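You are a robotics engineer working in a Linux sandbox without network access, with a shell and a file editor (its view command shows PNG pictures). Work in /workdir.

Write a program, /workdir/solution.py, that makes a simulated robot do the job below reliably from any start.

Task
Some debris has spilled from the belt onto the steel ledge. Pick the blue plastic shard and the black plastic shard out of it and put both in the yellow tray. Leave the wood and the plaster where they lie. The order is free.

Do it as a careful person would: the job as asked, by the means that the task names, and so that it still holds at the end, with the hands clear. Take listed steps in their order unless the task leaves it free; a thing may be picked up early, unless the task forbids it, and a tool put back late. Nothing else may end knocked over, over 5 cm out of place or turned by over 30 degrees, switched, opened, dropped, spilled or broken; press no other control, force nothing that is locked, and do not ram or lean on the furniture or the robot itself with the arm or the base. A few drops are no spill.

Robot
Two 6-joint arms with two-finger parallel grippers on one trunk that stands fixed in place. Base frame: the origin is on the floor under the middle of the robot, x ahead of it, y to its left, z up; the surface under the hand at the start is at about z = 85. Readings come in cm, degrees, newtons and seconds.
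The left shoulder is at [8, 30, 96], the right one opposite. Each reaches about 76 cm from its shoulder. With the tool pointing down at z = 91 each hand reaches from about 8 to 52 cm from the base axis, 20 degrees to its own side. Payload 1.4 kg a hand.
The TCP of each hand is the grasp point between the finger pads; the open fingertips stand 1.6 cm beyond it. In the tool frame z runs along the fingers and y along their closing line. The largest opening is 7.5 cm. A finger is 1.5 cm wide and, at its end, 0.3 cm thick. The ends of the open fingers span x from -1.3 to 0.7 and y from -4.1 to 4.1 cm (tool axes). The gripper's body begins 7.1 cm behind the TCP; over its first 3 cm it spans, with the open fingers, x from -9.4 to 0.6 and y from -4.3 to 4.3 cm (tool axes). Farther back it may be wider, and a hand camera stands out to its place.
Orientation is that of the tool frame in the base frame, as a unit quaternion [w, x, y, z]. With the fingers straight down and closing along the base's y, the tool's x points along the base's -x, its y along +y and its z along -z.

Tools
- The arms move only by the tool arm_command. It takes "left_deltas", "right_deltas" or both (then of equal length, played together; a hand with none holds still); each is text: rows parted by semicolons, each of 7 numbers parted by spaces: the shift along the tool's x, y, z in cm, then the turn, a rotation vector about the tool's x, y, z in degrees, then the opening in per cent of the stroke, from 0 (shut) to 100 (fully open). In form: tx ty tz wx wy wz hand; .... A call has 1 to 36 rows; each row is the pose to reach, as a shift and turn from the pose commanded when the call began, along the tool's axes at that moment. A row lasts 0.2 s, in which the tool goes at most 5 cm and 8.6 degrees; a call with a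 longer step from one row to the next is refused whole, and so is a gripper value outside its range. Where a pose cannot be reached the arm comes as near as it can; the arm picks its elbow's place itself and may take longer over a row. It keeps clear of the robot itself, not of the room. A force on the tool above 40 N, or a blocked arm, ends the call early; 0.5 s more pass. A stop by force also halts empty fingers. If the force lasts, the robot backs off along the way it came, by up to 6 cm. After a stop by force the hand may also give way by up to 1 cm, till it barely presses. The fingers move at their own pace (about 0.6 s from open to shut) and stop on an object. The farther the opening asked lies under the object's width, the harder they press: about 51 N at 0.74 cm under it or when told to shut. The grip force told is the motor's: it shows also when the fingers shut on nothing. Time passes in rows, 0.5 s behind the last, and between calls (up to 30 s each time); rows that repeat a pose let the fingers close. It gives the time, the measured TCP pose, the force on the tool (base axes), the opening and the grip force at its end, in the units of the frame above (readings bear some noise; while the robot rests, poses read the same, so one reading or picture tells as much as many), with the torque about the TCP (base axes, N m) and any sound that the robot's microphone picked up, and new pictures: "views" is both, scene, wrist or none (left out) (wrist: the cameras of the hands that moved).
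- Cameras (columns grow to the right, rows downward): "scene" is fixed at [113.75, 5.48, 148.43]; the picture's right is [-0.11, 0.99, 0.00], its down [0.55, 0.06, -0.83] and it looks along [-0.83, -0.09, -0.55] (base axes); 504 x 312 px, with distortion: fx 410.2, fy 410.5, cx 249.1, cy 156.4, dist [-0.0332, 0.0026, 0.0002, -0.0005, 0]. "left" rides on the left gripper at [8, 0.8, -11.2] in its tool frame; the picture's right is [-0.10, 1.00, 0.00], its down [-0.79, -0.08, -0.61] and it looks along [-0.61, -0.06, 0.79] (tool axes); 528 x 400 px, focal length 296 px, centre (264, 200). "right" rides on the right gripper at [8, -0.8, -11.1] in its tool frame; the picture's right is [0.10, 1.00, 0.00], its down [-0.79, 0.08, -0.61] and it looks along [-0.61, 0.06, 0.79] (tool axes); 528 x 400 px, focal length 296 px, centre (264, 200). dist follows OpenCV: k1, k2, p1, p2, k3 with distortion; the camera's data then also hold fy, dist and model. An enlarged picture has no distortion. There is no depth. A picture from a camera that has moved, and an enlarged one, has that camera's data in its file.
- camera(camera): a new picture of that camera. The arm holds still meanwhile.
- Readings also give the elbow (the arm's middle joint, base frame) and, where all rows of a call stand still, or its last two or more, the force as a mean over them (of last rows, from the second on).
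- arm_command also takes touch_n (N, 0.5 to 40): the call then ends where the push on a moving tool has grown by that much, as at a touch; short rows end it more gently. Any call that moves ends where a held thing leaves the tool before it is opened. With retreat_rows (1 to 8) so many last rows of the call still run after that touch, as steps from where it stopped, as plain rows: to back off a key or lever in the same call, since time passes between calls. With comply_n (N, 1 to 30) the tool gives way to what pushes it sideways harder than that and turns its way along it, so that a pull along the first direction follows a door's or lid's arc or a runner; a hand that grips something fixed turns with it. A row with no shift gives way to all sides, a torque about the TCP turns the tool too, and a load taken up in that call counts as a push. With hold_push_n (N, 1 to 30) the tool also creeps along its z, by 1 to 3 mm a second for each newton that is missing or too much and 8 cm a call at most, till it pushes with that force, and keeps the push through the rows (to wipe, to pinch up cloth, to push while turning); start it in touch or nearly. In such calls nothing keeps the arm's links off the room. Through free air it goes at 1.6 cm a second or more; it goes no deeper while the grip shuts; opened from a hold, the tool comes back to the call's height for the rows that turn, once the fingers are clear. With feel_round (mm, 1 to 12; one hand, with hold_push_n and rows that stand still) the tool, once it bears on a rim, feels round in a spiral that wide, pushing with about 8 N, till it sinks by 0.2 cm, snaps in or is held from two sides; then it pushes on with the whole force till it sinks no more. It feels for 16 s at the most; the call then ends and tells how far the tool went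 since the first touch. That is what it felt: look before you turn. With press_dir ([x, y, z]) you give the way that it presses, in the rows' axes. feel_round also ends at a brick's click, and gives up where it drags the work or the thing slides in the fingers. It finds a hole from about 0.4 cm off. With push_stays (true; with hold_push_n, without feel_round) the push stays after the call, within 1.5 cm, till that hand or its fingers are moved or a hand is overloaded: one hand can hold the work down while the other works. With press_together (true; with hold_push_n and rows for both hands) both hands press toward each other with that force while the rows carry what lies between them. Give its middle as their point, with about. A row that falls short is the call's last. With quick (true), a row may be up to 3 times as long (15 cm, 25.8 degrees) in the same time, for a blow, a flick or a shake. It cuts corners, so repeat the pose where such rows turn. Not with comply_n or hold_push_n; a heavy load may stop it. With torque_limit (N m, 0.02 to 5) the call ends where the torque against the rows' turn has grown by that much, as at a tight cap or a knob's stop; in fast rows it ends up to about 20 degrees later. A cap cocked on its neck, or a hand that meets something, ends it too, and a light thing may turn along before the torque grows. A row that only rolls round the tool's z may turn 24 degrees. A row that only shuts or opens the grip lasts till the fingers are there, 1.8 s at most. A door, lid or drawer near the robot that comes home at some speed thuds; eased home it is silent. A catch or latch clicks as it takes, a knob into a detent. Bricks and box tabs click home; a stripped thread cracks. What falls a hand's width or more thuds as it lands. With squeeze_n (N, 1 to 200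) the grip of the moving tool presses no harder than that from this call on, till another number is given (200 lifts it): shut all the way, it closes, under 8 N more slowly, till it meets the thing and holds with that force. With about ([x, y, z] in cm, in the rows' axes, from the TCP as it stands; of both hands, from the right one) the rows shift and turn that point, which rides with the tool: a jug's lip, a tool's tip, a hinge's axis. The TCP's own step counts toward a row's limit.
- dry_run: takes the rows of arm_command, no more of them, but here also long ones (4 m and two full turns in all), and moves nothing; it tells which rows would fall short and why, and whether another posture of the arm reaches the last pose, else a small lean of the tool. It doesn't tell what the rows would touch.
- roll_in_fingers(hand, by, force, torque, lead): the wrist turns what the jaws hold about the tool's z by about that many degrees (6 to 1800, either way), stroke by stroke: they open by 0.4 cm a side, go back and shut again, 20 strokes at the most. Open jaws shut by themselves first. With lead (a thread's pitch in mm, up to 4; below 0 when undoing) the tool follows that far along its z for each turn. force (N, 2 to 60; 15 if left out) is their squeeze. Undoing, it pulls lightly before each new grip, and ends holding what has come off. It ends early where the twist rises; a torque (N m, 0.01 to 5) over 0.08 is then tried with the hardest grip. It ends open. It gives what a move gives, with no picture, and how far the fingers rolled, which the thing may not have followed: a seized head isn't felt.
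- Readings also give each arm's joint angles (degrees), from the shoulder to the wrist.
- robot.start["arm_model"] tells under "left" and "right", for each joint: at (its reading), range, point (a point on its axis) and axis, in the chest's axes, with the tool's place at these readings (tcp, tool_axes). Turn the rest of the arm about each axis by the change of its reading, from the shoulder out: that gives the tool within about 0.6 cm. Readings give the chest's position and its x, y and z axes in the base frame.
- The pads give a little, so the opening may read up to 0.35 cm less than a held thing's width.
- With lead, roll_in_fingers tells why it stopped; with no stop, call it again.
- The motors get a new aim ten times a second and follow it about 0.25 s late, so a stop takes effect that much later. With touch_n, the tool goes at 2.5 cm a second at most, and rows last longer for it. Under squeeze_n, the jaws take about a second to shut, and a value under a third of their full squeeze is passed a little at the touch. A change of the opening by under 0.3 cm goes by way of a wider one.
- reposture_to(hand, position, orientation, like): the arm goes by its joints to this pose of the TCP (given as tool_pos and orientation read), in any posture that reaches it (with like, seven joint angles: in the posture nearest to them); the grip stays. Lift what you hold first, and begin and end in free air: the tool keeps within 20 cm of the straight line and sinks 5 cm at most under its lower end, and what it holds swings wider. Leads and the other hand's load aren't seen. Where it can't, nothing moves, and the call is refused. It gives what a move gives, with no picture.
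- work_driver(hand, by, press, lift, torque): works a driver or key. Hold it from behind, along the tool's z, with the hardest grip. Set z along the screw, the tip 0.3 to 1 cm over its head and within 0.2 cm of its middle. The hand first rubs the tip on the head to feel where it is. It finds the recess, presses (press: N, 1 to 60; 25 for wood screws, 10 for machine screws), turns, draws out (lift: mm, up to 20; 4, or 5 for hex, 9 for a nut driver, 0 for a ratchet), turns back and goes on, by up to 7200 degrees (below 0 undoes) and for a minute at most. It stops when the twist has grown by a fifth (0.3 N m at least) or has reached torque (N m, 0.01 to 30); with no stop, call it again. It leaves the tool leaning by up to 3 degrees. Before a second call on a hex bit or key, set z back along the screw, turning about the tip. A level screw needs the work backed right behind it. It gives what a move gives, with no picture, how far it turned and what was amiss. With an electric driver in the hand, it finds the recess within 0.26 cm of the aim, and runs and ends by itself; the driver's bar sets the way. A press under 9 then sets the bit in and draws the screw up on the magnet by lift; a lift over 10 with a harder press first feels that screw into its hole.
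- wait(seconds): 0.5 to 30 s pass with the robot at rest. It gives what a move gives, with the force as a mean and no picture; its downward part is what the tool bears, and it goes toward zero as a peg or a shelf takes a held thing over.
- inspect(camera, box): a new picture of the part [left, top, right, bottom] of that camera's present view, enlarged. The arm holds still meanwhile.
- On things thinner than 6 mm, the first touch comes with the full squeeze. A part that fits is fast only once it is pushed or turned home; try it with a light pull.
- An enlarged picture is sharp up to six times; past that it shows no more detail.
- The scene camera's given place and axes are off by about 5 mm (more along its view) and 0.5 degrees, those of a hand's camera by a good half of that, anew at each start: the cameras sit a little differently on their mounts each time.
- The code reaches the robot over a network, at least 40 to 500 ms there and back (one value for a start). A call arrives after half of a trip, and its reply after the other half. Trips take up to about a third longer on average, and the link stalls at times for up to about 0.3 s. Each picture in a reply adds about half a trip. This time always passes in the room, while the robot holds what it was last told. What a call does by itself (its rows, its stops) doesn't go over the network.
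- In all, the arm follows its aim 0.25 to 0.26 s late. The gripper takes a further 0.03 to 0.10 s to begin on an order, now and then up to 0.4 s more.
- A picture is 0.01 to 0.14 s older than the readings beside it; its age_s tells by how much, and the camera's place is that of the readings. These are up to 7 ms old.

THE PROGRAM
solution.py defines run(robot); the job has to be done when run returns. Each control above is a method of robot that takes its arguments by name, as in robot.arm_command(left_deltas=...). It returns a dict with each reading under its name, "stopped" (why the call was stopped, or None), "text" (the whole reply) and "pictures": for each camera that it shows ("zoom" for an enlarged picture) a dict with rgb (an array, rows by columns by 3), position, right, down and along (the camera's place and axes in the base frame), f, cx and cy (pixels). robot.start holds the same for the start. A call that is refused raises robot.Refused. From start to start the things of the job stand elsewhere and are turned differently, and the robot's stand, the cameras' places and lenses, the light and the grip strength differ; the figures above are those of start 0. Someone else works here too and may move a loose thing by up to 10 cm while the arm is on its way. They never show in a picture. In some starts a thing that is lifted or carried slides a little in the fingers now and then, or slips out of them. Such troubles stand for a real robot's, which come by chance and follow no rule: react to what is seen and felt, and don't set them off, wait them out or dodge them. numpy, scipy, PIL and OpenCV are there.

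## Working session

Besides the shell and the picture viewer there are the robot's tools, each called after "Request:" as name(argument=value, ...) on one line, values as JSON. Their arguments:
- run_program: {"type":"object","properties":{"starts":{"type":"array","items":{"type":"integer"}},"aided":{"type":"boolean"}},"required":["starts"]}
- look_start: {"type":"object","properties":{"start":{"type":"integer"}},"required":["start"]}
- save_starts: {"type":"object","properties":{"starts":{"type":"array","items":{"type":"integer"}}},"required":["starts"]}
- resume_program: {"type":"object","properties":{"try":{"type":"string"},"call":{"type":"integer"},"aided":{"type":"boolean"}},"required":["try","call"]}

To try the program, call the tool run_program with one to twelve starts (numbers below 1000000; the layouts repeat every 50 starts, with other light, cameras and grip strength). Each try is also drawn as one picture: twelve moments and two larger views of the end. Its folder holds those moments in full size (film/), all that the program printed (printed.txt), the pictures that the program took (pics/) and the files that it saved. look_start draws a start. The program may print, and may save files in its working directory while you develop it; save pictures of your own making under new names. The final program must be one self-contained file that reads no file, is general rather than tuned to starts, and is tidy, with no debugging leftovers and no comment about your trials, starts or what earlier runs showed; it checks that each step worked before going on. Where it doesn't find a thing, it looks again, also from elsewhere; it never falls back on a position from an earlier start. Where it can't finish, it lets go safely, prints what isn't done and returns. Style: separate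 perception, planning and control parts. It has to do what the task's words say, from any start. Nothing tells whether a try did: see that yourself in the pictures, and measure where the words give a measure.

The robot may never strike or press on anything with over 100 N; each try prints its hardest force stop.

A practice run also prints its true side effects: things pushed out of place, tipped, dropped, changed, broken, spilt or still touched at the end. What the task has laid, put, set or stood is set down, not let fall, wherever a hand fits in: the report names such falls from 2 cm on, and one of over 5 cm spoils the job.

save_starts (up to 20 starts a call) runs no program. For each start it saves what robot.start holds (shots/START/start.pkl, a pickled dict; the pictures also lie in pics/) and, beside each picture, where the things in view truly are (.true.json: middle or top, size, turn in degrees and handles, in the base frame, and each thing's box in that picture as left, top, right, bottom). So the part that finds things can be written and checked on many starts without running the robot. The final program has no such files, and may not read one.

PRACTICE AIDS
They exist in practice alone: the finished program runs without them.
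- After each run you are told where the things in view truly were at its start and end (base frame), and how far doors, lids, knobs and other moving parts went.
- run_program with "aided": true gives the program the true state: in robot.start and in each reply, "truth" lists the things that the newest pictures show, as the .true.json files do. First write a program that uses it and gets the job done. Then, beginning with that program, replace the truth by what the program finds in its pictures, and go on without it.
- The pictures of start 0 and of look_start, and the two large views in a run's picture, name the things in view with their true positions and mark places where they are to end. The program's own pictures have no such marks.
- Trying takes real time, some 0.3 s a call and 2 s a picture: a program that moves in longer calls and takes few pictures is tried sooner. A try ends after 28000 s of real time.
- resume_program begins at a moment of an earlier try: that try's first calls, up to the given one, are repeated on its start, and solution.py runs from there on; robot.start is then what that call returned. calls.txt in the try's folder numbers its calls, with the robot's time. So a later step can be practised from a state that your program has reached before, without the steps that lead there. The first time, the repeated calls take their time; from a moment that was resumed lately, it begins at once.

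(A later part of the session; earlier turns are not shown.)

Request:
run_program(starts=[15,16,18,0,5,12], aided=true)

```text
start 15: the program ran to its end; ended at 332 s after 140 calls; force stops 0; side effects: none; picture: runs/014_start15/film.png
truly, at the start (base frame, cm): plastic shard middle [56.6, 34.9, 85.1], turned 35.0 degrees; plastic tray middle [53.9, 14.5, 88.7], turned -90.0 degrees; plastic shard middle [58.1, -16.8, 85.4], turned 3.0 degrees; chipboard chip middle [45.0, -20.8, 85.4], turned -90.0 degrees; plywood chip middle [59.0, -23.9, 85.6], turned -90.0 degrees; pine stick middle [44.0, 46.0, 85.4], turned -50.0 degrees; pine splinter middle [58.5, 35.7, 85.5], turned 28.0 degrees; small plasterboard piece middle [59.0, 49.0, 85.4], turned -90.0 degrees; weathered splinter middle [77.0, -29.3, 86.5], turned -117.0 degrees; chipboard chip middle [74.8, -43.8, 86.8], turned -130.0 degrees; chipboard piece middle [79.7, -28.3, 85.6], turned -66.0 degrees; pine splinter middle [80.8, -30.5, 86.5], turned -127.0 degrees; weathered offcut middle [81.5, -39.5, 85.7], turned -154.0 degrees; weathered offcut middle [78.9, -11.8, 85.7], turned -136.0 degrees; pine block middle [81.7, -40.3, 88.6], turned -114.0 degrees; pine splinter middle [80.8, -15.2, 86.7], turned -158.0 degrees
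truly, at the end (base frame, cm): plastic shard middle [49.6, 23.5, 85.5], turned -6.0 degrees; plastic tray middle [53.9, 14.5, 88.7], turned -90.0 degrees; plastic shard middle [48.7, 6.0, 85.8], turned 12.0 degrees; pine stick middle [44.0, 46.0, 85.4], turned -50.0 degrees; chipboard chip middle [45.0, -20.8, 85.4], turned -90.0 degrees; pine splinter middle [58.0, 35.8, 85.2], turned 37.0 degrees; small plasterboard piece middle [59.0, 49.0, 85.4], turned -90.0 degrees; plywood chip middle [59.0, -23.9, 85.6], turned -90.0 degrees; chipboard chip middle [74.8, -43.8, 86.8], turned -130.0 degrees
the black shard lies in the tray
the blue shard lies in the tray

start 16: the program ran to its end; ended at 469 s after 184 calls; force stops 0; side effects: none; picture: runs/014_start16/film.png
truly, at the start (base frame, cm): plastic shard middle [64.3, 29.0, 85.1], turned 88.0 degrees; plastic tray middle [46.8, 2.2, 88.7], turned -81.0 degrees; plastic shard middle [56.6, -21.0, 85.4], turned 135.0 degrees; chipboard chip middle [45.0, -30.8, 85.4], turned -90.0 degrees; pine stick middle [44.0, 36.0, 85.4], turned -50.0 degrees; plywood chip middle [59.0, -33.9, 85.6], turned -90.0 degrees; small plasterboard piece middle [59.0, 39.0, 85.4], turned -90.0 degrees; pine splinter middle [76.2, 28.8, 85.2], turned -66.0 degrees; pine splinter middle [75.7, 22.8, 85.3], turned -48.0 degrees; pine splinter middle [74.9, 45.7, 85.2], turned -90.0 degrees; pine splinter middle [75.8, 15.0, 85.3], turned -34.0 degrees; weathered offcut middle [78.9, -21.8, 85.7], turned -136.0 degrees; plaster lump middle [79.1, -21.0, 86.9], turned -62.0 degrees; pine splinter middle [80.4, 33.0, 85.2], turned -38.0 degrees; pine splinter middle [80.8, -25.2, 86.7], turned -158.0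 degrees; chipboard chip middle [74.8, -53.8, 86.8], turned -130.0 degrees
truly, at the end (base frame, cm): plastic shard middle [43.6, 8.2, 85.5], turned -26.0 degrees; plastic tray middle [46.8, 2.3, 88.7], turned -81.0 degrees; plastic shard middle [46.1, -6.5, 85.8], turned -148.0 degrees; pine stick middle [44.0, 36.0, 85.4], turned -50.0 degrees; chipboard chip middle [45.0, -30.8, 85.4], turned -90.0 degrees; small plasterboard piece middle [59.0, 39.0, 85.4], turned -90.0 degrees; plywood chip middle [59.0, -33.9, 85.6], turned -90.0 degrees; emergency stop middle [45.0, 76.5, 94.1], slid to 0.0 (shut 0.0, open 0.8)
truly, parts that move: emergency stop slides from 0 (shut) to 8 (open) mm: 0 at the start, 0 to 0 on the way, 0 at the end
the black shard lies in the tray
the blue shard lies in the tray

start 18: the program ran to its end; ended at 501 s after 196 calls; force stops 0; side effects: none; picture: runs/014_start18/film.png
truly, at the start (base frame, cm): plastic shard middle [49.2, 18.3, 85.1], turned -93.0 degrees; plastic tray middle [55.3, -4.9, 88.7], turned -101.0 degrees; plastic shard middle [67.3, -26.9, 85.4], turned 135.0 degrees; pine stick middle [49.0, 31.0, 85.4], turned -50.0 degrees; chipboard chip middle [50.0, -35.8, 85.4], turned -90.0 degrees; pine splinter middle [48.7, 16.3, 85.5], turned -100.0 degrees; small plasterboard piece middle [64.0, 34.0, 85.4], turned -90.0 degrees; plywood chip middle [64.0, -38.9, 85.6], turned -90.0 degrees; weathered offcut middle [83.9, -26.8, 85.7], turned -136.0 degrees; weathered splinter middle [82.0, -44.3, 86.5], turned -117.0 degrees
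truly, at the end (base frame, cm): plastic shard middle [53.4, -4.1, 85.5], turned -117.0 degrees; plastic tray middle [55.3, -4.9, 88.7], turned -101.0 degrees; plastic shard middle [57.3, -14.4, 85.8], turned 171.0 degrees; chipboard chip middle [50.0, -35.8, 85.4], turned -90.0 degrees; pine stick middle [49.0, 31.0, 85.4], turned -50.0 degrees; pine splinter middle [46.1, 16.4, 85.2], turned -111.0 degrees; plywood chip middle [64.0, -38.9, 85.6], turned -90.0 degrees; small plasterboard piece middle [64.0, 34.0, 85.4], turned -90.0 degrees
blue shard: a move was stopped: stopped in row 4 (left hand): the held thing left the tool; the commanded pose is now the measured one
left hand: the fingers hold nothing
the black shard lies in the tray
the blue shard lies in the tray

start 0: the program ran to its end; ended at 268 s after 115 calls; force stops 0; side effects: none; picture: runs/014_start0/film.png
truly, at the start (base frame, cm): plastic shard middle [49.5, 23.1, 85.1], turned -48.0 degrees; plastic tray middle [48.2, 0.7, 88.7], turned 84.0 degrees; plastic shard middle [61.4, -23.4, 85.4], turned -145.0 degrees; chipboard chip middle [45.0, -30.8, 85.4], turned -90.0 degrees; pine stick middle [44.0, 36.0, 85.4], turned -50.0 degrees; pine splinter middle [50.6, 21.3, 85.5], turned -55.0 degrees; plywood chip middle [59.0, -33.9, 85.6], turned -90.0 degrees; small plasterboard piece middle [59.0, 39.0, 85.4], turned -90.0 degrees; pine splinter middle [74.9, 45.7, 85.2], turned -90.0 degrees; weathered offcut middle [78.9, -21.8, 85.7], turned -136.0 degrees; chipboard chip middle [74.8, -53.8, 86.8], turned -130.0 degrees
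truly, at the end (base frame, cm): plastic shard middle [44.6, 10.2, 85.5], turned 161.0 degrees; plastic tray middle [48.2, 0.7, 88.7], turned 84.0 degrees; plastic shard middle [50.8, -1.5, 85.8], turned -145.0 degrees; pine stick middle [44.0, 36.0, 85.4], turned -50.0 degrees; chipboard chip middle [45.0, -30.8, 85.4], turned -90.0 degrees; pine splinter middle [50.1, 23.0, 85.2], turned -60.0 degrees; small plasterboard piece middle [59.0, 39.0, 85.4], turned -90.0 degrees; plywood chip middle [59.0, -33.9, 85.6], turned -90.0 degrees
the black shard lies in the tray
the blue shard lies in the tray

start 5: the program ran to its end; ended at 356 s after 148 calls; force stops 0; side effects: none; picture: runs/014_start5/film.png
truly, at the start (base frame, cm): plastic shard middle [56.7, 29.9, 85.1], turned -150.0 degrees; plastic tray middle [43.2, 5.8, 88.7], turned -81.0 degrees; plastic shard middle [39.3, -19.5, 85.4], turned 159.0 degrees; chipboard chip middle [40.0, -25.8, 85.4], turned -90.0 degrees; pine stick middle [39.0, 41.0, 85.4], turned -50.0 degrees; plywood chip middle [54.0, -28.9, 85.6], turned -90.0 degrees; pine splinter middle [54.7, 29.2, 85.5], turned -157.0 degrees; small plasterboard piece middle [54.0, 44.0, 85.4], turned -90.0 degrees; pine splinter middle [70.7, 27.8, 85.3], turned -48.0 degrees; weathered splinter middle [72.0, -34.3, 86.5], turned -117.0 degrees; pine splinter middle [70.8, 20.0, 85.3], turned -34.0 degrees; chipboard chip middle [69.8, -48.8, 86.8], turned -130.0 degrees; plaster lump middle [74.6, -24.9, 85.4], turned -155.0 degrees; chipboard piece middle [74.7, -33.3, 85.6], turned -66.0 degrees; pine splinter middle [72.6, -45.5, 86.8], turned -103.0 degrees; pine splinter middle [75.8, -35.5, 86.5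], turned -127.0 degrees
truly, at the end (base frame, cm): plastic shard middle [39.8, 12.3, 85.5], turned 159.0 degrees; plastic tray middle [43.1, 5.9, 88.7], turned -82.0 degrees; plastic shard middle [39.8, -0.9, 85.8], turned -137.0 degrees; pine stick middle [39.0, 41.0, 85.4], turned -50.0 degrees; chipboard chip middle [40.0, -25.8, 85.4], turned -90.0 degrees; small plasterboard piece middle [54.0, 44.0, 85.4], turned -90.0 degrees; plywood chip middle [54.0, -28.9, 85.6], turned -90.0 degrees; pine splinter middle [54.8, 29.1, 85.2], turned -162.0 degrees; chipboard chip middle [69.8, -48.8, 86.8], turned -130.0 degrees; weathered splinter middle [70.7, -52.1, 89.2], turned -127.0 degrees; pine splinter middle [72.6, -45.5, 86.8], turned -103.0 degrees; weathered splinter middle [72.0, -34.3, 86.5], turned -117.0 degrees; pine splinter middle [70.7, 27.8, 85.3], turned -48.0 degrees
the black shard lies in the tray
the blue shard lies in the tray

start 12: the program ran to its end; ended at 287 s after 107 calls; force stops 0; side effects: chip batten was pushed out of place; picture: runs/014_start12/film.png
truly, at the start (base frame, cm): plastic shard middle [54.4, 21.4, 85.1], turned -167.0 degrees; plastic tray middle [50.0, 0.5, 88.7], turned 89.0 degrees; plastic shard middle [59.8, -34.9, 85.4], turned -136.0 degrees; pine stick middle [49.0, 31.0, 85.4], turned -50.0 degrees; chipboard chip middle [50.0, -35.8, 85.4], turned -90.0 degrees; pine splinter middle [52.3, 21.3, 85.5], turned -174.0 degrees; plywood chip middle [64.0, -38.9, 85.6], turned -90.0 degrees; pine splinter middle [80.7, 17.8, 85.3], turned -48.0 degrees; weathered offcut middle [83.9, -26.8, 85.7], turned -136.0 degrees; plaster lump middle [84.1, -26.0, 86.9], turned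 -62.0 degrees; weathered splinter middle [82.0, -44.3, 86.5], turned -117.0 degrees
truly, at the end (base frame, cm): plastic shard middle [51.5, 7.6, 85.5], turned 161.0 degrees; plastic tray middle [50.0, 0.5, 88.7], turned 89.0 degrees; plastic shard middle [48.0, 0.7, 85.8], turned -111.0 degrees; chipboard chip middle [50.0, -35.8, 85.4], turned -90.0 degrees; pine stick middle [49.0, 31.0, 85.4], turned -50.0 degrees; pine splinter middle [49.9, 26.5, 85.2], turned -86.0 degrees; plywood chip middle [64.0, -38.9, 85.6], turned -90.0 degrees; small plasterboard piece middle [64.0, 34.0, 85.4], turned -90.0 degrees
blue shard: a move was stopped: stopped in row 13 (left hand): the held thing left the tool; the commanded pose is now the measured one
left hand: the fingers hold nothing
the black shard lies in the tray
the blue shard lies in the tray
```

```bash
cd /workdir; python3 dev/sum.py 014; python3 dev/rl.py 014_start12 44 82 | cut -c1-240
```

```text
014_start0 SS |17 r black y30p24c4....w1.58 |50 l slide y60p-0c10... |65 l wood y-40p16c6...w1.27 |87 l blue y114p-0c3...w3.32 calls 115 cpu 63 wood 1.8cm -5deg tray 0.0cm 0deg
014_start12 SS |17 r black y36p24c4...w1.59 |46 l slide y-75p40c13... |64 l wood y15p16c12...w1.37STOP@75 [75: blue shard: a move was stopped: stopped in row 13 (left hand): the held thing left the tool; the commanded pose is now the measured one] [75: left hand: the fingers hold nothing] |79 l blue y-0p16c9...w3.17 calls 107 cpu 76 wood 5.7cm 88deg tray 0.0cm 0deg
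014_start15 SS |17 r black y-0p24c3...w1.57 |49 l slide y105p-25c9... |67 l slide y90p-18c6... |85 l wood y45p8c3...w1.37 |106 l blue y42p-0c2...w3.27 calls 140 cpu 76 wood 0.5cm 9deg tray 0.0cm 0deg
014_start16 SS |17 r slide y15p24c7... |35 r slide y-0p16c6... |50 r black y-42p8c1...w1.62 |78 l slide y-0p30c12.... |102 l slide y-0p30c11... |118 l slide y-15p24c8... |134 l wood y100p-0c3...w1.36 |154 l blue y90p-0c2...w3.37 calls 184 cpu 135 wood 1.9cm 2deg tray 0.1cm 0deg
014_start18 SS |17 r slide y30p40c11... |34 r slide y15p30c8... |53 r slide y-0p24c7... |68 r slide y-0p24c7... |86 l wood y95p-18c11...w1.38 |106 l blue y84p-10c5...w2.99STOP@118 [118: blue shard: a move was stopped: stopped in row 4 (left hand): the held thing left the tool; the commanded pose is now the measured one] [119: left hand: the fingers hold nothing] |122 l slide y-90p40c9... |141 l blue y84p-0c2...w3.18 |167 r black y-42p16c5...w1.6 calls 196 cpu 122 wood 2.6cm -11deg tray 0.0cm 0deg
014_start5 SS |17 r black y-24p-0c0...w1.63 |45 l slide y-30p24c30.... |73 l slide y-15p24c8... |91 l wood y45p8c8....w1.36 |118 l blue y24p8c3...w3.22 calls 148 cpu 86 wood 0.1cm -5deg tray 0.1cm -1deg
44 123s follow<go<look_from l tip [53.02 21.48 93.48] lag [-0.34  0.12  0.28] [-0.4  0.2 -0.5] w 0.56 F -3.7    blue[54.4, 21.4, 85.1]-167 tray[50.0, 0.5, 88.7]89 black[48.0, 0.7, 85.8]-111 wood[52.3, 21.3, 85.5]-174
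45 124s rest<look_from<examine l tip [53.02 21.49 93.5 ] lag [-0.34  0.13  0.3 ] [-0.4  0.2 -0.5] w 0.56 F -1.6   
   study blue (array([55.11, 21.48]), array([7.6, 3.4]), 1.2, True)
   GRASP [55.75 21.14 85.3 ] y-75p40 op 0.5 SLIDE[2.9 5.1] cost 13.5 state [50.1  0.5 89.   1.4  0.1  0.6  0.1 -0.  -0.   0.3 -0.3  2.2 -0.1  0.   0.3]
47 144s follow<go<home_in l tip [55.73 21.37 89.11] lag [-0.02  0.23  0.31] [ 0.2 -0.1  0.5] w 0.56 F 0.6   
48 145s rest<track<home_in l tip [55.73 21.38 89.09] lag [-0.02  0.24  0.29] [ 0.2 -0.1  0.5] w 0.56 F -0.7   
   refind (array([-0.17,  0.2 ]), -0.6)
49 149s glide<hop l tip [55.75 21.3  87.66] lag [0.15 0.2  0.36] [ 0.1 -0.6  0.1] w 0.56 F 1.8   
50 150s rest<track<home_in l tip [55.75 21.29 87.66] lag [0.15 0.19 0.36] [ 0.1 -0.6  0.1] w 0.56 F 0.4   
   refind (array([ 0.01, -0.08]), -0.2)
51 153s glide<hop l tip [55.43 21.22 87.48] lag [-0.01  0.15  0.18] [-0.1 -0.1 -0.1] w 0.56 F 0.1   
52 156s glide<hop l tip [55.66 21.25 87.6 ] lag [0.05 0.14 0.3 ] [-0.3 -0.2 -0.2] w 0.56 F 1.0   
53 158s glide<shift<lower l tip [55.82 21.19 86.24] lag [0.21 0.08 0.84] [-0.4 -0.9 -0.2] w 0.56 F 2.2   
54 159s glide<shift<lower l tip [55.79 21.18 85.85] lag [0.19 0.07 0.8 ] [-0.3 -0.7 -0.2] w 0.56 F 1.5   
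55 160s glide<shift<lower l tip [55.81 21.17 85.49] lag [0.2  0.06 0.79] [-0.4 -0.9 -0.2] w 0.56 F 2.1   
56 162s glide<shift<lower l tip [55.84 21.18 85.46] lag [0.23 0.07 1.11] [-0.3 -1.  -0.1] w 0.57 F 3.3   
57 163s glide<shift<lower l tip [55.94 21.12 85.47] lag [0.33 0.01 1.47] [-0.6 -1.2 -0.1] w 0.56 F 5.5    blue[54.5, 21.4, 85.1]-167 wood[52.4, 21.3, 85.5]-174
58 164s rest<track<home_in l tip [55.94 21.11 85.48] lag [ 0.33 -0.    1.48] [-0.6 -1.2 -0.1] w 0.56 F 4.2   
   refind (array([-0.03,  0.12]), -0.7)
59 165s glide<shift<slide l tip [56.15 20.91 85.43] lag [ 0.54 -0.2   2.13] [-1.3 -1.7 -0.3] w 0.57 F 6.2    blue[54.7, 21.2, 85.1]-167 wood[52.7, 21.1, 85.5]-174
60 169s glide<shift<slide l tip [58.8  24.78 85.4 ] lag [ 0.27 -1.39  2.09] [-2.8 -1.7 -0.8] w 0.57 F 2.9    blue[56.9, 23.9, 85.1]-167 wood[54.9, 23.7, 85.5]-176
61 171s glide<shift<lift l tip [58.45 25.77 89.89] lag [-0.08 -0.41  0.49] [-0.7 -0.4 -0.1] w 0.56 F -1.6    blue[57.0, 24.1, 85.1]-167 wood[55.0, 23.8, 85.5]-175
62 177s follow<go<look_from l tip [55.35 25.96 92.64] lag [-0.15  0.18 -0.55] [-0.   0.8 -0.2] w 0.56 F 1.3   
63 178s rest<look_from<examine l tip [55.35 25.96 92.64] lag [-0.15  0.18 -0.55] [-0.   0.8 -0.2] w 0.56 F 1.3   
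   study blue (array([57.86, 23.9 ]), array([7.6, 3.3]), 0.2, True)
   GRASP [55.65 23.71 85.3 ] y15p16 op 2.7  cost 11.6 state [50.2  0.5 89.   1.4  0.2  0.6  0.2  0.1 -0.1  0.3 -0.2  2.2 -0.1 -0.   0.3]
65 186s follow<go<home_in l tip [55.73 23.82 89.22] lag [0.07 0.11 0.42] [-0.1 -0.5  0.1] w 2.67 F 2.1   
66 187s rest<track<home_in l tip [55.72 23.8  89.2 ] lag [0.06 0.09 0.4 ] [-0.2 -0.5  0.1] w 2.67 F 2.0   
   refind (array([-0.12,  0.17]), -0.2)
67 191s glide<hop l tip [55.38 24.01 87.19] lag [-0.08  0.22 -0.11] [-0.2  0.3 -0.1] w 2.67 F 1.5   
68 192s rest<track<home_in l tip [55.38 24.01 87.19] lag [-0.08  0.22 -0.11] [-0.2  0.3 -0.1] w 2.67 F 0.6   
   refind (array([-0.01, -0.01]), -0.3)
69 195s glide<hop l tip [55.41 23.82 86.78] lag [-0.2   0.15 -0.52] [-0.   1.  -0.3] w 2.67 F 0.7   
70 197s glide<shift<lower l tip [55.35 23.81 85.65] lag [-0.26  0.14 -0.56] [-0.   1.  -0.3] w 2.67 F 1.0   
71 198s glide<shift<lower l tip [55.41 23.8  85.51] lag [-0.19  0.13 -0.35] [-0.   0.8 -0.4] w 2.67 F 1.7    blue[57.0, 24.1, 85.2]-167
72 199s glide<shift<lower l tip [55.43 23.81 85.49] lag [-0.17  0.14 -0.02] [-0.   0.8 -0.4] w 2.67 F 2.1   
73 200s rest<track<home_in l tip [55.43 23.8  85.49] lag [-0.17  0.13 -0.02] [-0.   0.8 -0.4] w 2.67 F 2.4   
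   refind (array([-0.17, -0.02]), 0.1)
74 211s set_fingers<grip l tip [55.57 23.74 85.48] lag [-0.03  0.08 -0.03] [-0.1  0.1 -0.1] w 1.37 F 0.7    blue[56.9, 24.5, 85.1]-166 wood[55.0, 23.7, 85.6]176 tilt4
75 214s glide<hop l tip [51.53 23.06 87.18] lag [0.09 1.15 0.98] [0.  0.9 0.5] w 0.01 F 0.6 stopped in row 13 (left hand): the held thing left the tool; the commanded pose is now the measured one   wood[49.9, 26.5, 85.2]-86
   ('print', 'blue shard: a move was stopped: stopped in row 13 (left hand): the held thing left the tool; the commanded pose is now the measured one')
   ('print', 'left hand: the fingers hold nothing')
76 216s glide<shift<lift l tip [51.49 23.07 90.85] lag [-0.04  0.01 -0.33] [-0.   0.3 -0.1] w 0.01 F -1.6   
77 218s follow<go<look_from l tip [56.09 23.77 93.67] lag [-0.01 -0.13  0.48] [ 0.1 -1.   0.2] w 0.57 F -0.9   
78 219s rest<look_from<examine l tip [56.09 23.77 93.67] lag [-0.01 -0.13  0.48] [ 0.1 -1.   0.2] w 0.57 F -2.2   
   study blue (array([57.76, 24.44]), array([7.6, 3.4]), 0.4, False)
   GRASP [57.76 24.47 85.  ] y-0p16 op 5.2  cost 9.1 state [50.2  0.6 89.   1.2  0.3  0.7  0.2  0.1 -0.1  0.3 -0.3  2.2 -0.   0.   0.3]
80 231s follow<go<home_in l tip [57.83 24.39 88.99] lag [ 0.08 -0.09  0.49] [ 0.2 -0.8  0.2] w 5.23 F -1.6   
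81 232s rest<track<home_in l tip [57.83 24.39 88.99] lag [ 0.08 -0.09  0.49] [ 0.2 -0.8  0.2] w 5.23 F -1.6   
   refind (array([ 0.28, -0.15]), -0.1)
82 236s glide<hop l tip [57.71 24.65 86.23] lag [-0.27  0.24 -0.78] [0.3 1.1 0. ] w 5.23 F 1.4   
```

View /workdir/dev/m1.png

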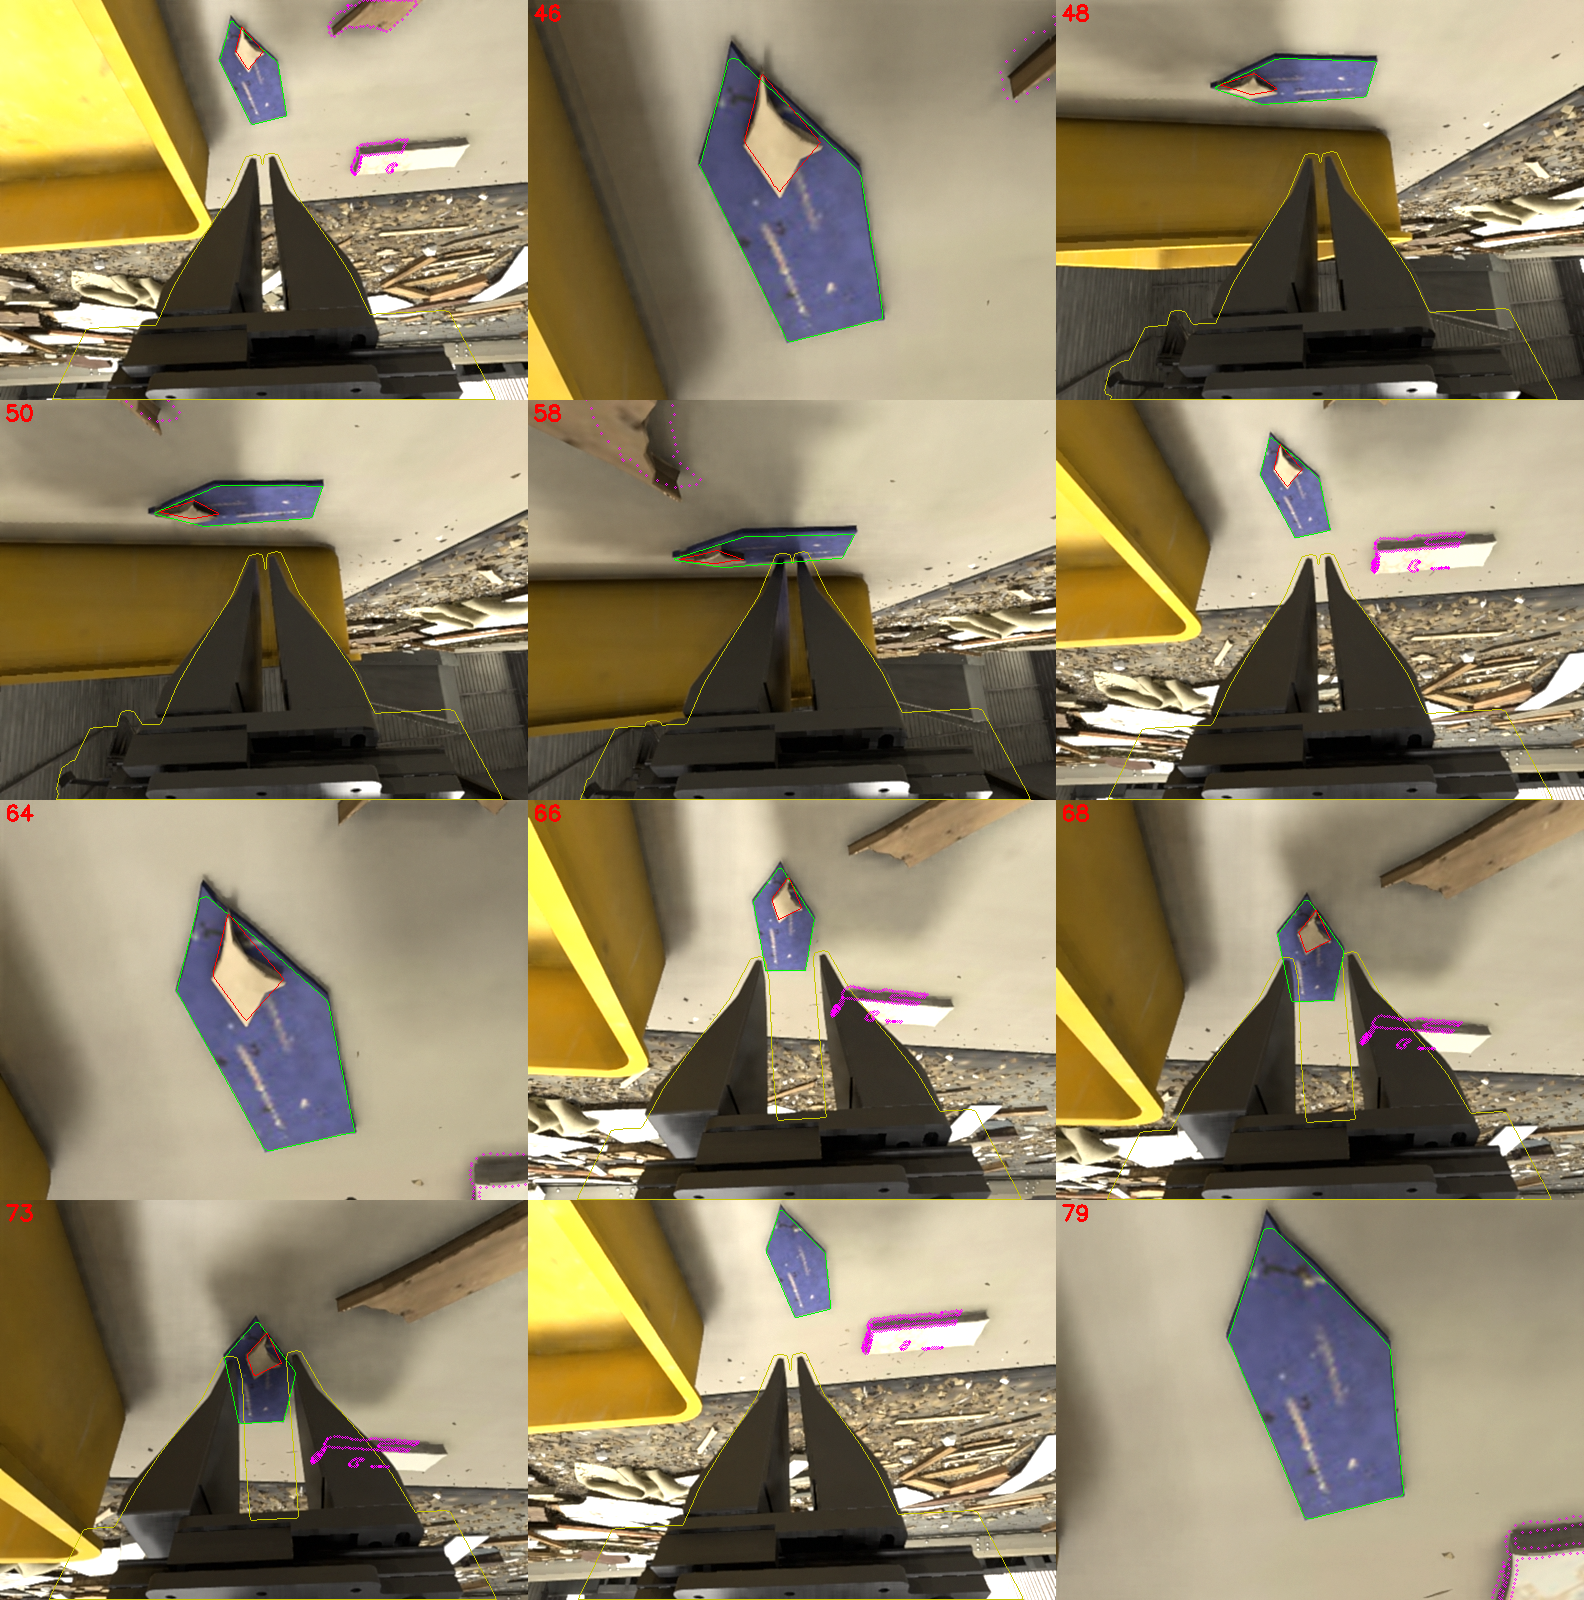

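```bash
cd /workdir && wc -l src/* && cat src/00_head* src/10_geometry* src/20_picture*
```

```text
   51 src/00_head.py
  254 src/10_geometry.py
  151 src/20_picture.py
  127 src/30_tray.py
  235 src/35_shards.py
   57 src/38_eyes.py
  386 src/40_plan.py
  160 src/50_control.py
  232 src/60_job.py
 1653 total
"""Sort the blue and the black plastic shard from the ledge into the yellow tray.

The file has four parts: geometry, perception, planning and control. The job itself stands at
the end. Lengths are in cm and angles in degrees, in the base frame unless said otherwise.

The hands sit several degrees off their readings, so the tray's outline serves to calibrate them,
each grasp is steered by the hand's own camera, and heights are found by touch. Wood that lies on
a shard is first set down just beside it, and a shard that lies awkwardly is first slid a little.
"""
from dataclasses import dataclass, replace
from functools import lru_cache
from itertools import cycle, pairwise, product
from operator import attrgetter, itemgetter

import cv2
import numpy as np
from scipy.optimize import least_squares
from scipy.sparse.csgraph import dijkstra
from scipy.spatial.transform import Rotation

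LEDGE_Z = 85.0
WORK_AREA = np.array([[24.0, -62.0], [76.0, 62.0]])     # corners of the searched region
TRAY_RIM = np.array([17.2, 12.65])                      # half length and half width
TRAY_CORNER, TRAY_HEIGHT, TRAY_WALL = 2.8, 7.6, 1.2     # the wall includes its flange
TRAY_FLOOR_Z = LEDGE_Z + 0.3
WOOD_THICKNESS, WOOD_STEEPEST = 0.4, 30
DEBRIS_HEIGHT = 1.3
STROKE = 7.5
TIP = np.array([0.1, 0.0, 1.6])                         # between the fingertips (tool frame)
TIP_HALF_WIDTH, TIP_THICKNESS = 0.55, 0.3
SIDES = {"left": 1, "right": -1}
UP = np.array([0.0, 0.0, 1.0])


@dataclass(frozen=True)
class Kind:
    """A shard's colour and rough size, and how far the fingers that grip it may lean."""
    colour: str
    length: float
    width: float
    thickness: float
    steepest: float             # leaning fingers ride over a low edge


SHARDS = (Kind("black", 4.3, 1.7, 0.9, 30), Kind("blue", 7.6, 3.3, 0.3, 16))


class Setback(Exception):
    """A step did not work; the job may go on after a fresh look."""


# ================================================================================== geometry

def unit(vectors):
    return vectors / np.linalg.norm(vectors, axis=-1, keepdims=True)


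def turn(vector):
    """Rotation matrices of rotation vectors."""
    vector = np.radians(vector)
    angle = np.linalg.norm(vector, axis=-1)[..., None, None] + 1e-12
    skew = np.cross(np.eye(3), vector[..., None, :]) / angle
    return np.eye(3) + np.sin(angle) * skew + (1 - np.cos(angle)) * skew @ skew


def turn_vector(matrix):
    return Rotation.from_matrix(matrix).as_rotvec(degrees=True)


def spin(angle):
    """Rotation matrix in the plane."""
    c, s = np.cos(np.radians(angle)), np.sin(np.radians(angle))
    return np.array([[c, -s], [s, c]])


def at_height(points, z):
    points = np.asarray(points, float)
    return np.concatenate([points[..., :2], np.full(points.shape[:-1] + (1,), z)], axis=-1)


def circle(middle, radius):
    """Points on the ledge round a place."""
    return at_height([middle[:2] + radius * spin(angle)[0] for angle in range(0, 360, 30)], LEDGE_Z)


@lru_cache(maxsize=None)
def tool_axes(yaw, pitch):
    """Fingers down, leant by pitch about their level closing line, then turned by yaw."""
    return turn([0, 0, yaw]) @ turn([0, -pitch, 0]) @ np.diag([-1.0, 1.0, -1.0])


def hull(points):
    points = np.asarray(points, float)
    return points[cv2.convexHull(np.float32(points), returnPoints=False)[:, 0]]


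def area(polygon):
    return cv2.contourArea(np.float32(polygon))


def centroid(polygon):
    m = cv2.moments(np.float32(polygon))
    return np.array([m["m10"], m["m01"]]) / m["m00"] if m["m00"] else polygon.mean(axis=0)


def extent(polygon):
    """Length and width of the smallest rectangle round a polygon."""
    return sorted(cv2.minAreaRect(np.float32(polygon))[1], reverse=True)


def polygon_distance(polygon, points):
    """Distance of points from a convex polygon made by hull(); below zero inside."""
    edges = np.roll(polygon, -1, axis=0) - polygon
    offsets = points[..., None, :2] - polygon
    share = np.clip((offsets * edges).sum(-1) / ((edges ** 2).sum(-1) + 1e-12), 0, 1)
    distance = np.linalg.norm(offsets - share[..., None] * edges, axis=-1).min(-1)
    inside = (edges[:, 0] * offsets[..., 1] - edges[:, 1] * offsets[..., 0] >= 0).all(-1)
    return np.where(inside, -distance, distance)


def rim_of(polygon, count):
    """Evenly spread points on a polygon made by hull(), and the outward normals there."""
    edges = np.roll(polygon, -1, axis=0) - polygon
    lengths = np.linalg.norm(edges, axis=1)
    way = np.linspace(0, lengths.sum(), count, endpoint=False)
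    edge = np.searchsorted(np.cumsum(lengths), way, side="right")
    along = unit(edges[edge])
    left = np.cumsum(lengths)[edge] - way
    return polygon[edge] + edges[edge] - left[:, None] * along, along @ spin(90)


def box_distance(points, half, corner):
    """Distance of points from a centred rectangle with round corners; below zero inside."""
    x, y = np.moveaxis(np.abs(points) - half + corner, -1, 0)
    return np.hypot(np.maximum(x, 0), np.maximum(y, 0)) + np.minimum(np.maximum(x, y), 0) - corner


def toe(axes):
    """The point between the fingertips that comes down first when the tool has these axes."""
    return TIP + [TIP_HALF_WIDTH * np.clip(-4 * axes[2, 0], -1, 1), 0, 0]


@dataclass(frozen=True)
class Pose:
    """Place and axes (as columns) of the tool."""
    position: np.ndarray
    axes: np.ndarray

    @staticmethod
    def with_tip(tip, axes):
        return Pose(tip - axes @ toe(axes), axes)

    @property
    def tip(self):
        return self.place(toe(self.axes))

    def shifted(self, shift):
        return Pose(self.position + shift, self.axes)

    def place(self, points):
        return self.position + points @ self.axes.T

    def local(self, points):
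        return (points - self.position) @ self.axes


@dataclass(frozen=True)
class Tray:
    centre: np.ndarray
    yaw: float

    def local(self, points):
        return (points[..., :2] - self.centre) @ spin(self.yaw)

    def offset(self, other):
        """How far the rim lies from that of another estimate of the tray, at most."""
        return np.abs(self.outside(other.solids()[1])).max()

    def outside(self, points):
        """Level distance from the rim; below zero over the tray."""
        return box_distance(self.local(points), TRAY_RIM, TRAY_CORNER)

    def inside(self, points):
        """Level distance from the walls, for points over the tray's floor."""
        return -self.outside(points) - TRAY_WALL

    def clearance(self, points):
        """Distance of points in space from the walls; below zero within them."""
        beside = np.abs(self.outside(points) + TRAY_WALL / 2) - TRAY_WALL / 2
        above = points[..., 2] - LEDGE_Z - TRAY_HEIGHT
        return np.where((beside > 0) & (above > 0), np.hypot(beside, above),
                        np.maximum(beside, above))

    def solids(self):
        """Body and flange, each as points on a convex surface."""
        def ring(inset, height):
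            angles = np.radians(np.arange(0, 360, 90)[:, None] + np.linspace(0, 90, 7))
            arcs = np.stack([np.cos(angles), np.sin(angles)], axis=-1)
            arcs = np.sign(arcs[:, 3:4]) * (TRAY_RIM - TRAY_CORNER) + (TRAY_CORNER - inset) * arcs
            sides = np.linspace(arcs[:, -1], np.roll(arcs[:, 0], -1, axis=0), 7)
            flat = np.r_[arcs.reshape(-1, 2), sides[1:-1].reshape(-1, 2)]
            return at_height(flat @ spin(self.yaw).T + self.centre, LEDGE_Z + height)

        return (np.r_[ring(1.3, 0), ring(0.65, 0.7), ring(0.55, TRAY_HEIGHT - 0.3)],
                np.r_[ring(0, TRAY_HEIGHT - 0.4), ring(0, TRAY_HEIGHT)])


def hand_parts(opening):
    """The hand as convex parts, each given by a lower and an upper rectangle (tool frame)."""
    def rectangle(z, x0, x1, y0, y1):
        return [[x0, y0, z], [x1, y0, z], [x1, y1, z], [x0, y1, z]]

    profile = [(1.6, -0.45, 0.3), (-1.4, -2.9, 0.85), (-4.1, -6.5, 1.75), (-5.3, -9.8, 2.1),
               (-7.3, -9.8, 2.4)]               # z, back edge and thickness of a finger
    parts = []
    for side in (1, -1):
        cuts = [rectangle(z, back, 0.65, side * opening / 2, side * (opening / 2 + thick))
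                for z, back, thick in profile]
        parts += zip(cuts, cuts[1:])
    for low, high, *bounds in [(-6.5, -11.2, -9.8, 0.65, -4.4, 4.4),        # body
                               (-11.2, -24.0, -9.4, 0.6, -4.4, 4.4),        # wrist
                               (-9.5, -12.9, 6.3, 9.7, -2.2, 2.2),          # camera
                               (-10.7, -11.9, 0.6, 6.3, -1.2, 1.2)]:        # its stalk
        parts.append((rectangle(low, *bounds), rectangle(high, *bounds)))
    return np.array(parts, float)


@lru_cache
def hand_points(opening):
    """Points along all the edges of the hand's parts (tool frame)."""
    parts = hand_parts(opening)
    starts = np.concatenate([parts, parts[:, :1]], axis=1).reshape(-1, 3)
    ends = np.concatenate([np.roll(parts, 1, axis=2), parts[:, 1:]], axis=1).reshape(-1, 3)
    points = [np.linspace(a, b, int(np.linalg.norm(b - a)) + 2) for a, b in zip(starts, ends)]
    return np.unique(np.concatenate(points).round(2), axis=0)


class Chain:
    """Kinematics of one arm; each method works on many postures at once.

    The true hand differs from its reading by `error`: turns about the three wrist axes, taken
    through the TCP, and a shift.
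    """

    def __init__(self, start, hand):
        model = start["arm_model"][hand]
        origin = np.array(start["chest position"], float)
        chest = np.array(start["chest axes"], float).T
        limits = np.array(model["range"], float)
        self.live = limits[:, 1] > limits[:, 0]
        self.low, self.high = limits[self.live].T
        self.home = np.array(model["at"], float)[self.live]
        self.points = origin + np.array(model["point"], float)[self.live] @ chest.T
        self.axes = unit(np.array(model["axis"], float)[self.live] @ chest.T)
        self.tcp = origin + chest @ model["tcp"]
        self.frame = turn(turn_vector(chest @ np.array(model["tool_axes"], float).T))
        self.error = np.zeros(6)

    def as_read(self, angles):
        """The tool's place and axes as they would read, and the joints' places and axes."""
        rotation = np.tile(np.eye(3), (len(angles), 1, 1))
        shift = np.zeros((len(angles), 3))
        points, axes = [], []
        for k, (point, axis) in enumerate(zip(self.points, self.axes)):
            points.append(shift + rotation @ point)
            axes.append(rotation @ axis)
            rotation = rotation @ turn(np.outer(angles[:, k] - self.home[k], axis))
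            shift = points[-1] - rotation @ point
        return (shift + rotation @ self.tcp, rotation @ self.frame,
                np.stack(points, 1), np.stack(axes, 1))

    def forward(self, angles):
        """As as_read, with the tool's true place and axes."""
        place, frame, points, axes = self.as_read(angles)
        return place + self.error[3:], turn(self.error[:3] @ axes[:, 3:]) @ frame, points, axes

    def true_pose(self, reading, angles):
        """The true pose of a tool whose pose and joint angles read so."""
        hinges = self.as_read(angles[None])[3][0, 3:]
        return Pose(reading.position + self.error[3:], turn(self.error[:3] @ hinges) @ reading.axes)

    def inverse(self, poses):
        """Joint angles, and the degrees left to the nearest limit (-1: out of reach)."""
        places = np.array([p.position for p in poses])
        frames = np.array([p.axes for p in poses])
        angles = np.tile([0.0, 40.0, 70.0, 50.0, 90.0, 0.0], (len(poses), 1))
        busy = np.arange(len(poses))
        for _ in range(16):
            place, frame, points, axes = self.forward(angles[busy])
            miss = np.c_[places[busy] - place, 10 * np.cross(frame, frames[busy], axis=1).sum(2)]
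            gain = np.concatenate([np.cross(axes, place[:, None] - points), 20 * axes], axis=2)
            damped = gain @ gain.transpose(0, 2, 1) + 0.5 * np.eye(6)
            step = np.degrees(np.linalg.solve(damped, gain @ miss[..., None])[..., 0])
            step *= np.minimum(1, 30 / (np.abs(step).max(axis=1, keepdims=True) + 1e-9))
            angles[busy] = np.clip(angles[busy] + step, self.low, self.high)
            busy = busy[np.linalg.norm(miss, axis=1) > 0.2]
            if not len(busy):
                break
        place, frame, _, _ = self.forward(angles)
        miss = np.linalg.norm(places - place, axis=1) + 10 * np.abs(frames - frame).max(axis=(1, 2))
        room = np.minimum(angles - self.low, self.high - angles)
        room[:, 2] /= 4                         # a nearly straight elbow gives little reach
        return angles, np.where(miss < 0.06, room.min(axis=1), -1.0)


# ================================================================================ perception

@dataclass(frozen=True)
class Picture:
    """An undistorted picture and its camera. Pixel (0, 0) is the first pixel's middle."""
    camera: str
    rgb: np.ndarray
    position: np.ndarray
    axes: np.ndarray            # columns: right, down, along
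    focal: float
    centre: np.ndarray
    pivot: np.ndarray           # the point about which the camera's pose may be off
    hinges: np.ndarray          # rows: the axes about which it may be off
    hidden: np.ndarray = None   # pixels that the robot may cover

    @staticmethod
    def read(camera, data):
        rgb = np.ascontiguousarray(data["rgb"], np.uint8)
        focal, centre = float(data["f"]), np.array([data["cx"], data["cy"]]) - 0.5
        if np.any(data.get("dist", 0)):
            lens = np.array([[focal, 0, centre[0]], [0, focal, centre[1]], [0, 0, 1]])
            rgb = cv2.undistort(rgb, lens, np.array(data["dist"], float))
        axes = turn(turn_vector(np.array([data["right"], data["down"], data["along"]]).T))
        position = np.array(data["position"], float)
        return Picture(camera, rgb, position, axes, focal, centre, position, np.eye(3))

    def corrected(self, error):
        """The same picture, its camera turned about the hinges and shifted."""
        rotation = turn(error[:3] @ self.hinges)
        pivot = self.pivot + error[3:]
        return replace(self, position=pivot + rotation @ (self.position - self.pivot),
                       axes=rotation @ self.axes, pivot=pivot)

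    def depth(self, points):
        return (points - self.position) @ self.axes[:, 2]

    def project(self, points):
        local = (points - self.position) @ self.axes
        return self.centre + self.focal * local[..., :2] / np.maximum(local[..., 2:], 0.5)

    def on_level(self, pixels, z):
        """Where the pixels' rays meet the level z, as x and y."""
        rays = at_height((pixels - self.centre) / self.focal, 1.0) @ self.axes.T
        reach = (z - self.position[2]) / np.minimum(rays[..., 2:], -0.02)
        return self.position[:2] + reach * rays[..., :2]

    def covering(self, solids, margin):
        """Mask of the pixels that show any of these convex solids."""
        mask = np.zeros(self.rgb.shape[:2], np.uint8)
        for solid in solids:
            if self.depth(solid).max() > 2:
                cv2.fillConvexPoly(mask, np.int32(hull(self.project(solid)).round()), 1)
        return grown(mask, margin)

    def smooth(self):
        return cv2.GaussianBlur(np.float32(self.rgb), (0, 0), 0.7)


class TopView:
    """A picture laid out on a level, as if seen from above; columns run along x."""

    def __init__(self, picture, corners, z, step):
        self.corner, self.step = np.array(corners[0], float), step
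        grid = np.stack(np.meshgrid(*(np.arange(a, b, step) for a, b in zip(*corners))), axis=-1)
        pixels = np.float32(picture.project(at_height(grid, z)))
        self.rgb = cv2.remap(picture.smooth(), pixels, None, cv2.INTER_LINEAR)
        self.seen = cv2.remap(np.float32(~picture.hidden), pixels, None, cv2.INTER_LINEAR) > 0.99
        self.seen &= picture.depth(at_height(grid, z)) > 2

    def places(self, cells):
        return self.corner + self.step * cells

    def places_of(self, mask):
        return self.places(np.argwhere(mask)[:, ::-1])

    def mask_of(self, polygon, margin=0.0):
        mask = np.zeros(self.seen.shape, np.uint8)
        cv2.fillPoly(mask, [np.int32(((polygon - self.corner) / self.step).round())], 1)
        if margin < 0:
            return ~grown(mask == 0, -margin / self.step)
        return grown(mask, margin / self.step)


def disc(radius):
    return cv2.getStructuringElement(cv2.MORPH_ELLIPSE, (2 * round(radius) + 1,) * 2)


def grown(mask, radius):
    return cv2.distanceTransform(np.uint8(mask == 0), cv2.DIST_L2, 5) <= radius


def opened(mask, radius):
    return cv2.morphologyEx(np.uint8(mask), cv2.MORPH_OPEN, disc(radius)) > 0


def contours(mask):
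    """The outer borders of a mask's blobs, largest first."""
    found = cv2.findContours(np.uint8(mask), cv2.RETR_EXTERNAL, cv2.CHAIN_APPROX_NONE)[0]
    return [c[:, 0] for c in sorted(found, key=cv2.contourArea, reverse=True)]


def in_the_open(border, seen):
    """Which points of a border lie neither at the robot nor at the picture's edge."""
    blocked = grown(np.pad(~seen, 1, constant_values=True), 3)[1:-1, 1:-1]
    return ~blocked[border[:, 1], border[:, 0]]


def around(point, reach):
    return point[:2] - reach, point[:2] + reach


def is_yellow(rgb):
    red, green, blue = np.moveaxis(rgb, -1, 0)
    return (blue < 0.55 * green) & (green > 0.64 * red) & (green < 1.03 * red) & (red > 40)


def blueness(rgb):
    return (rgb[..., 2] - rgb[..., :2].mean(axis=-1)) / (rgb.mean(axis=-1) + 10)


class Mount:
    """Finds how far a hand's camera sits off its given place, by the fingers in its pictures."""
    FINGER_EDGE = np.array([(0.05, 1.62), (0.3, 1.62), (0.55, 0.25), (0.79, -1.05), (1.6, -3.0)])
    SHIFTS = np.stack(np.meshgrid(*(np.linspace(-1.2, 1.2, count, dtype=np.float32)
                                    for count in (61, 61, 13))), axis=-1).reshape(-1, 61, 3)

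    def __init__(self):
        self.scores = -0.4 * (self.SHIFTS ** 2).sum(axis=-1)
        self.pictures_wanted = 6
        self.shift = np.zeros(3)                # tool frame

    def update(self, picture, pose, opening):
        """Adds to each shift's score how well it lays the fingers' edges on those in the picture."""
        if not self.pictures_wanted:
            return
        self.pictures_wanted -= 1
        slope = np.stack(np.gradient(np.log(picture.smooth().max(axis=-1) + 10))[::-1], axis=-1)
        for side in (1, -1):
            edge = pose.place(np.array([(TIP[0] + TIP_HALF_WIDTH, side * (opening / 2 + y), z)
                                        for y, z in self.FINGER_EDGE]))
            for a, b in pairwise(edge):
                right, down = unit(picture.project(b) - picture.project(a))
                outward = slope @ [side * down, -side * right]
                contrast = np.float32(np.sign(outward) * np.sqrt(np.abs(outward)))
                for point in np.linspace(a, b, 6)[1:-1]:
                    local = np.float32((point - picture.position) @ picture.axes) - self.SHIFTS
                    pixels = picture.centre + picture.focal * local[..., :2] / local[..., 2:]
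                    self.scores += cv2.remap(contrast, np.float32(pixels), None, cv2.INTER_LINEAR)
        self.shift = picture.axes @ self.SHIFTS.reshape(-1, 3)[np.argmax(self.scores)] @ pose.axes
```

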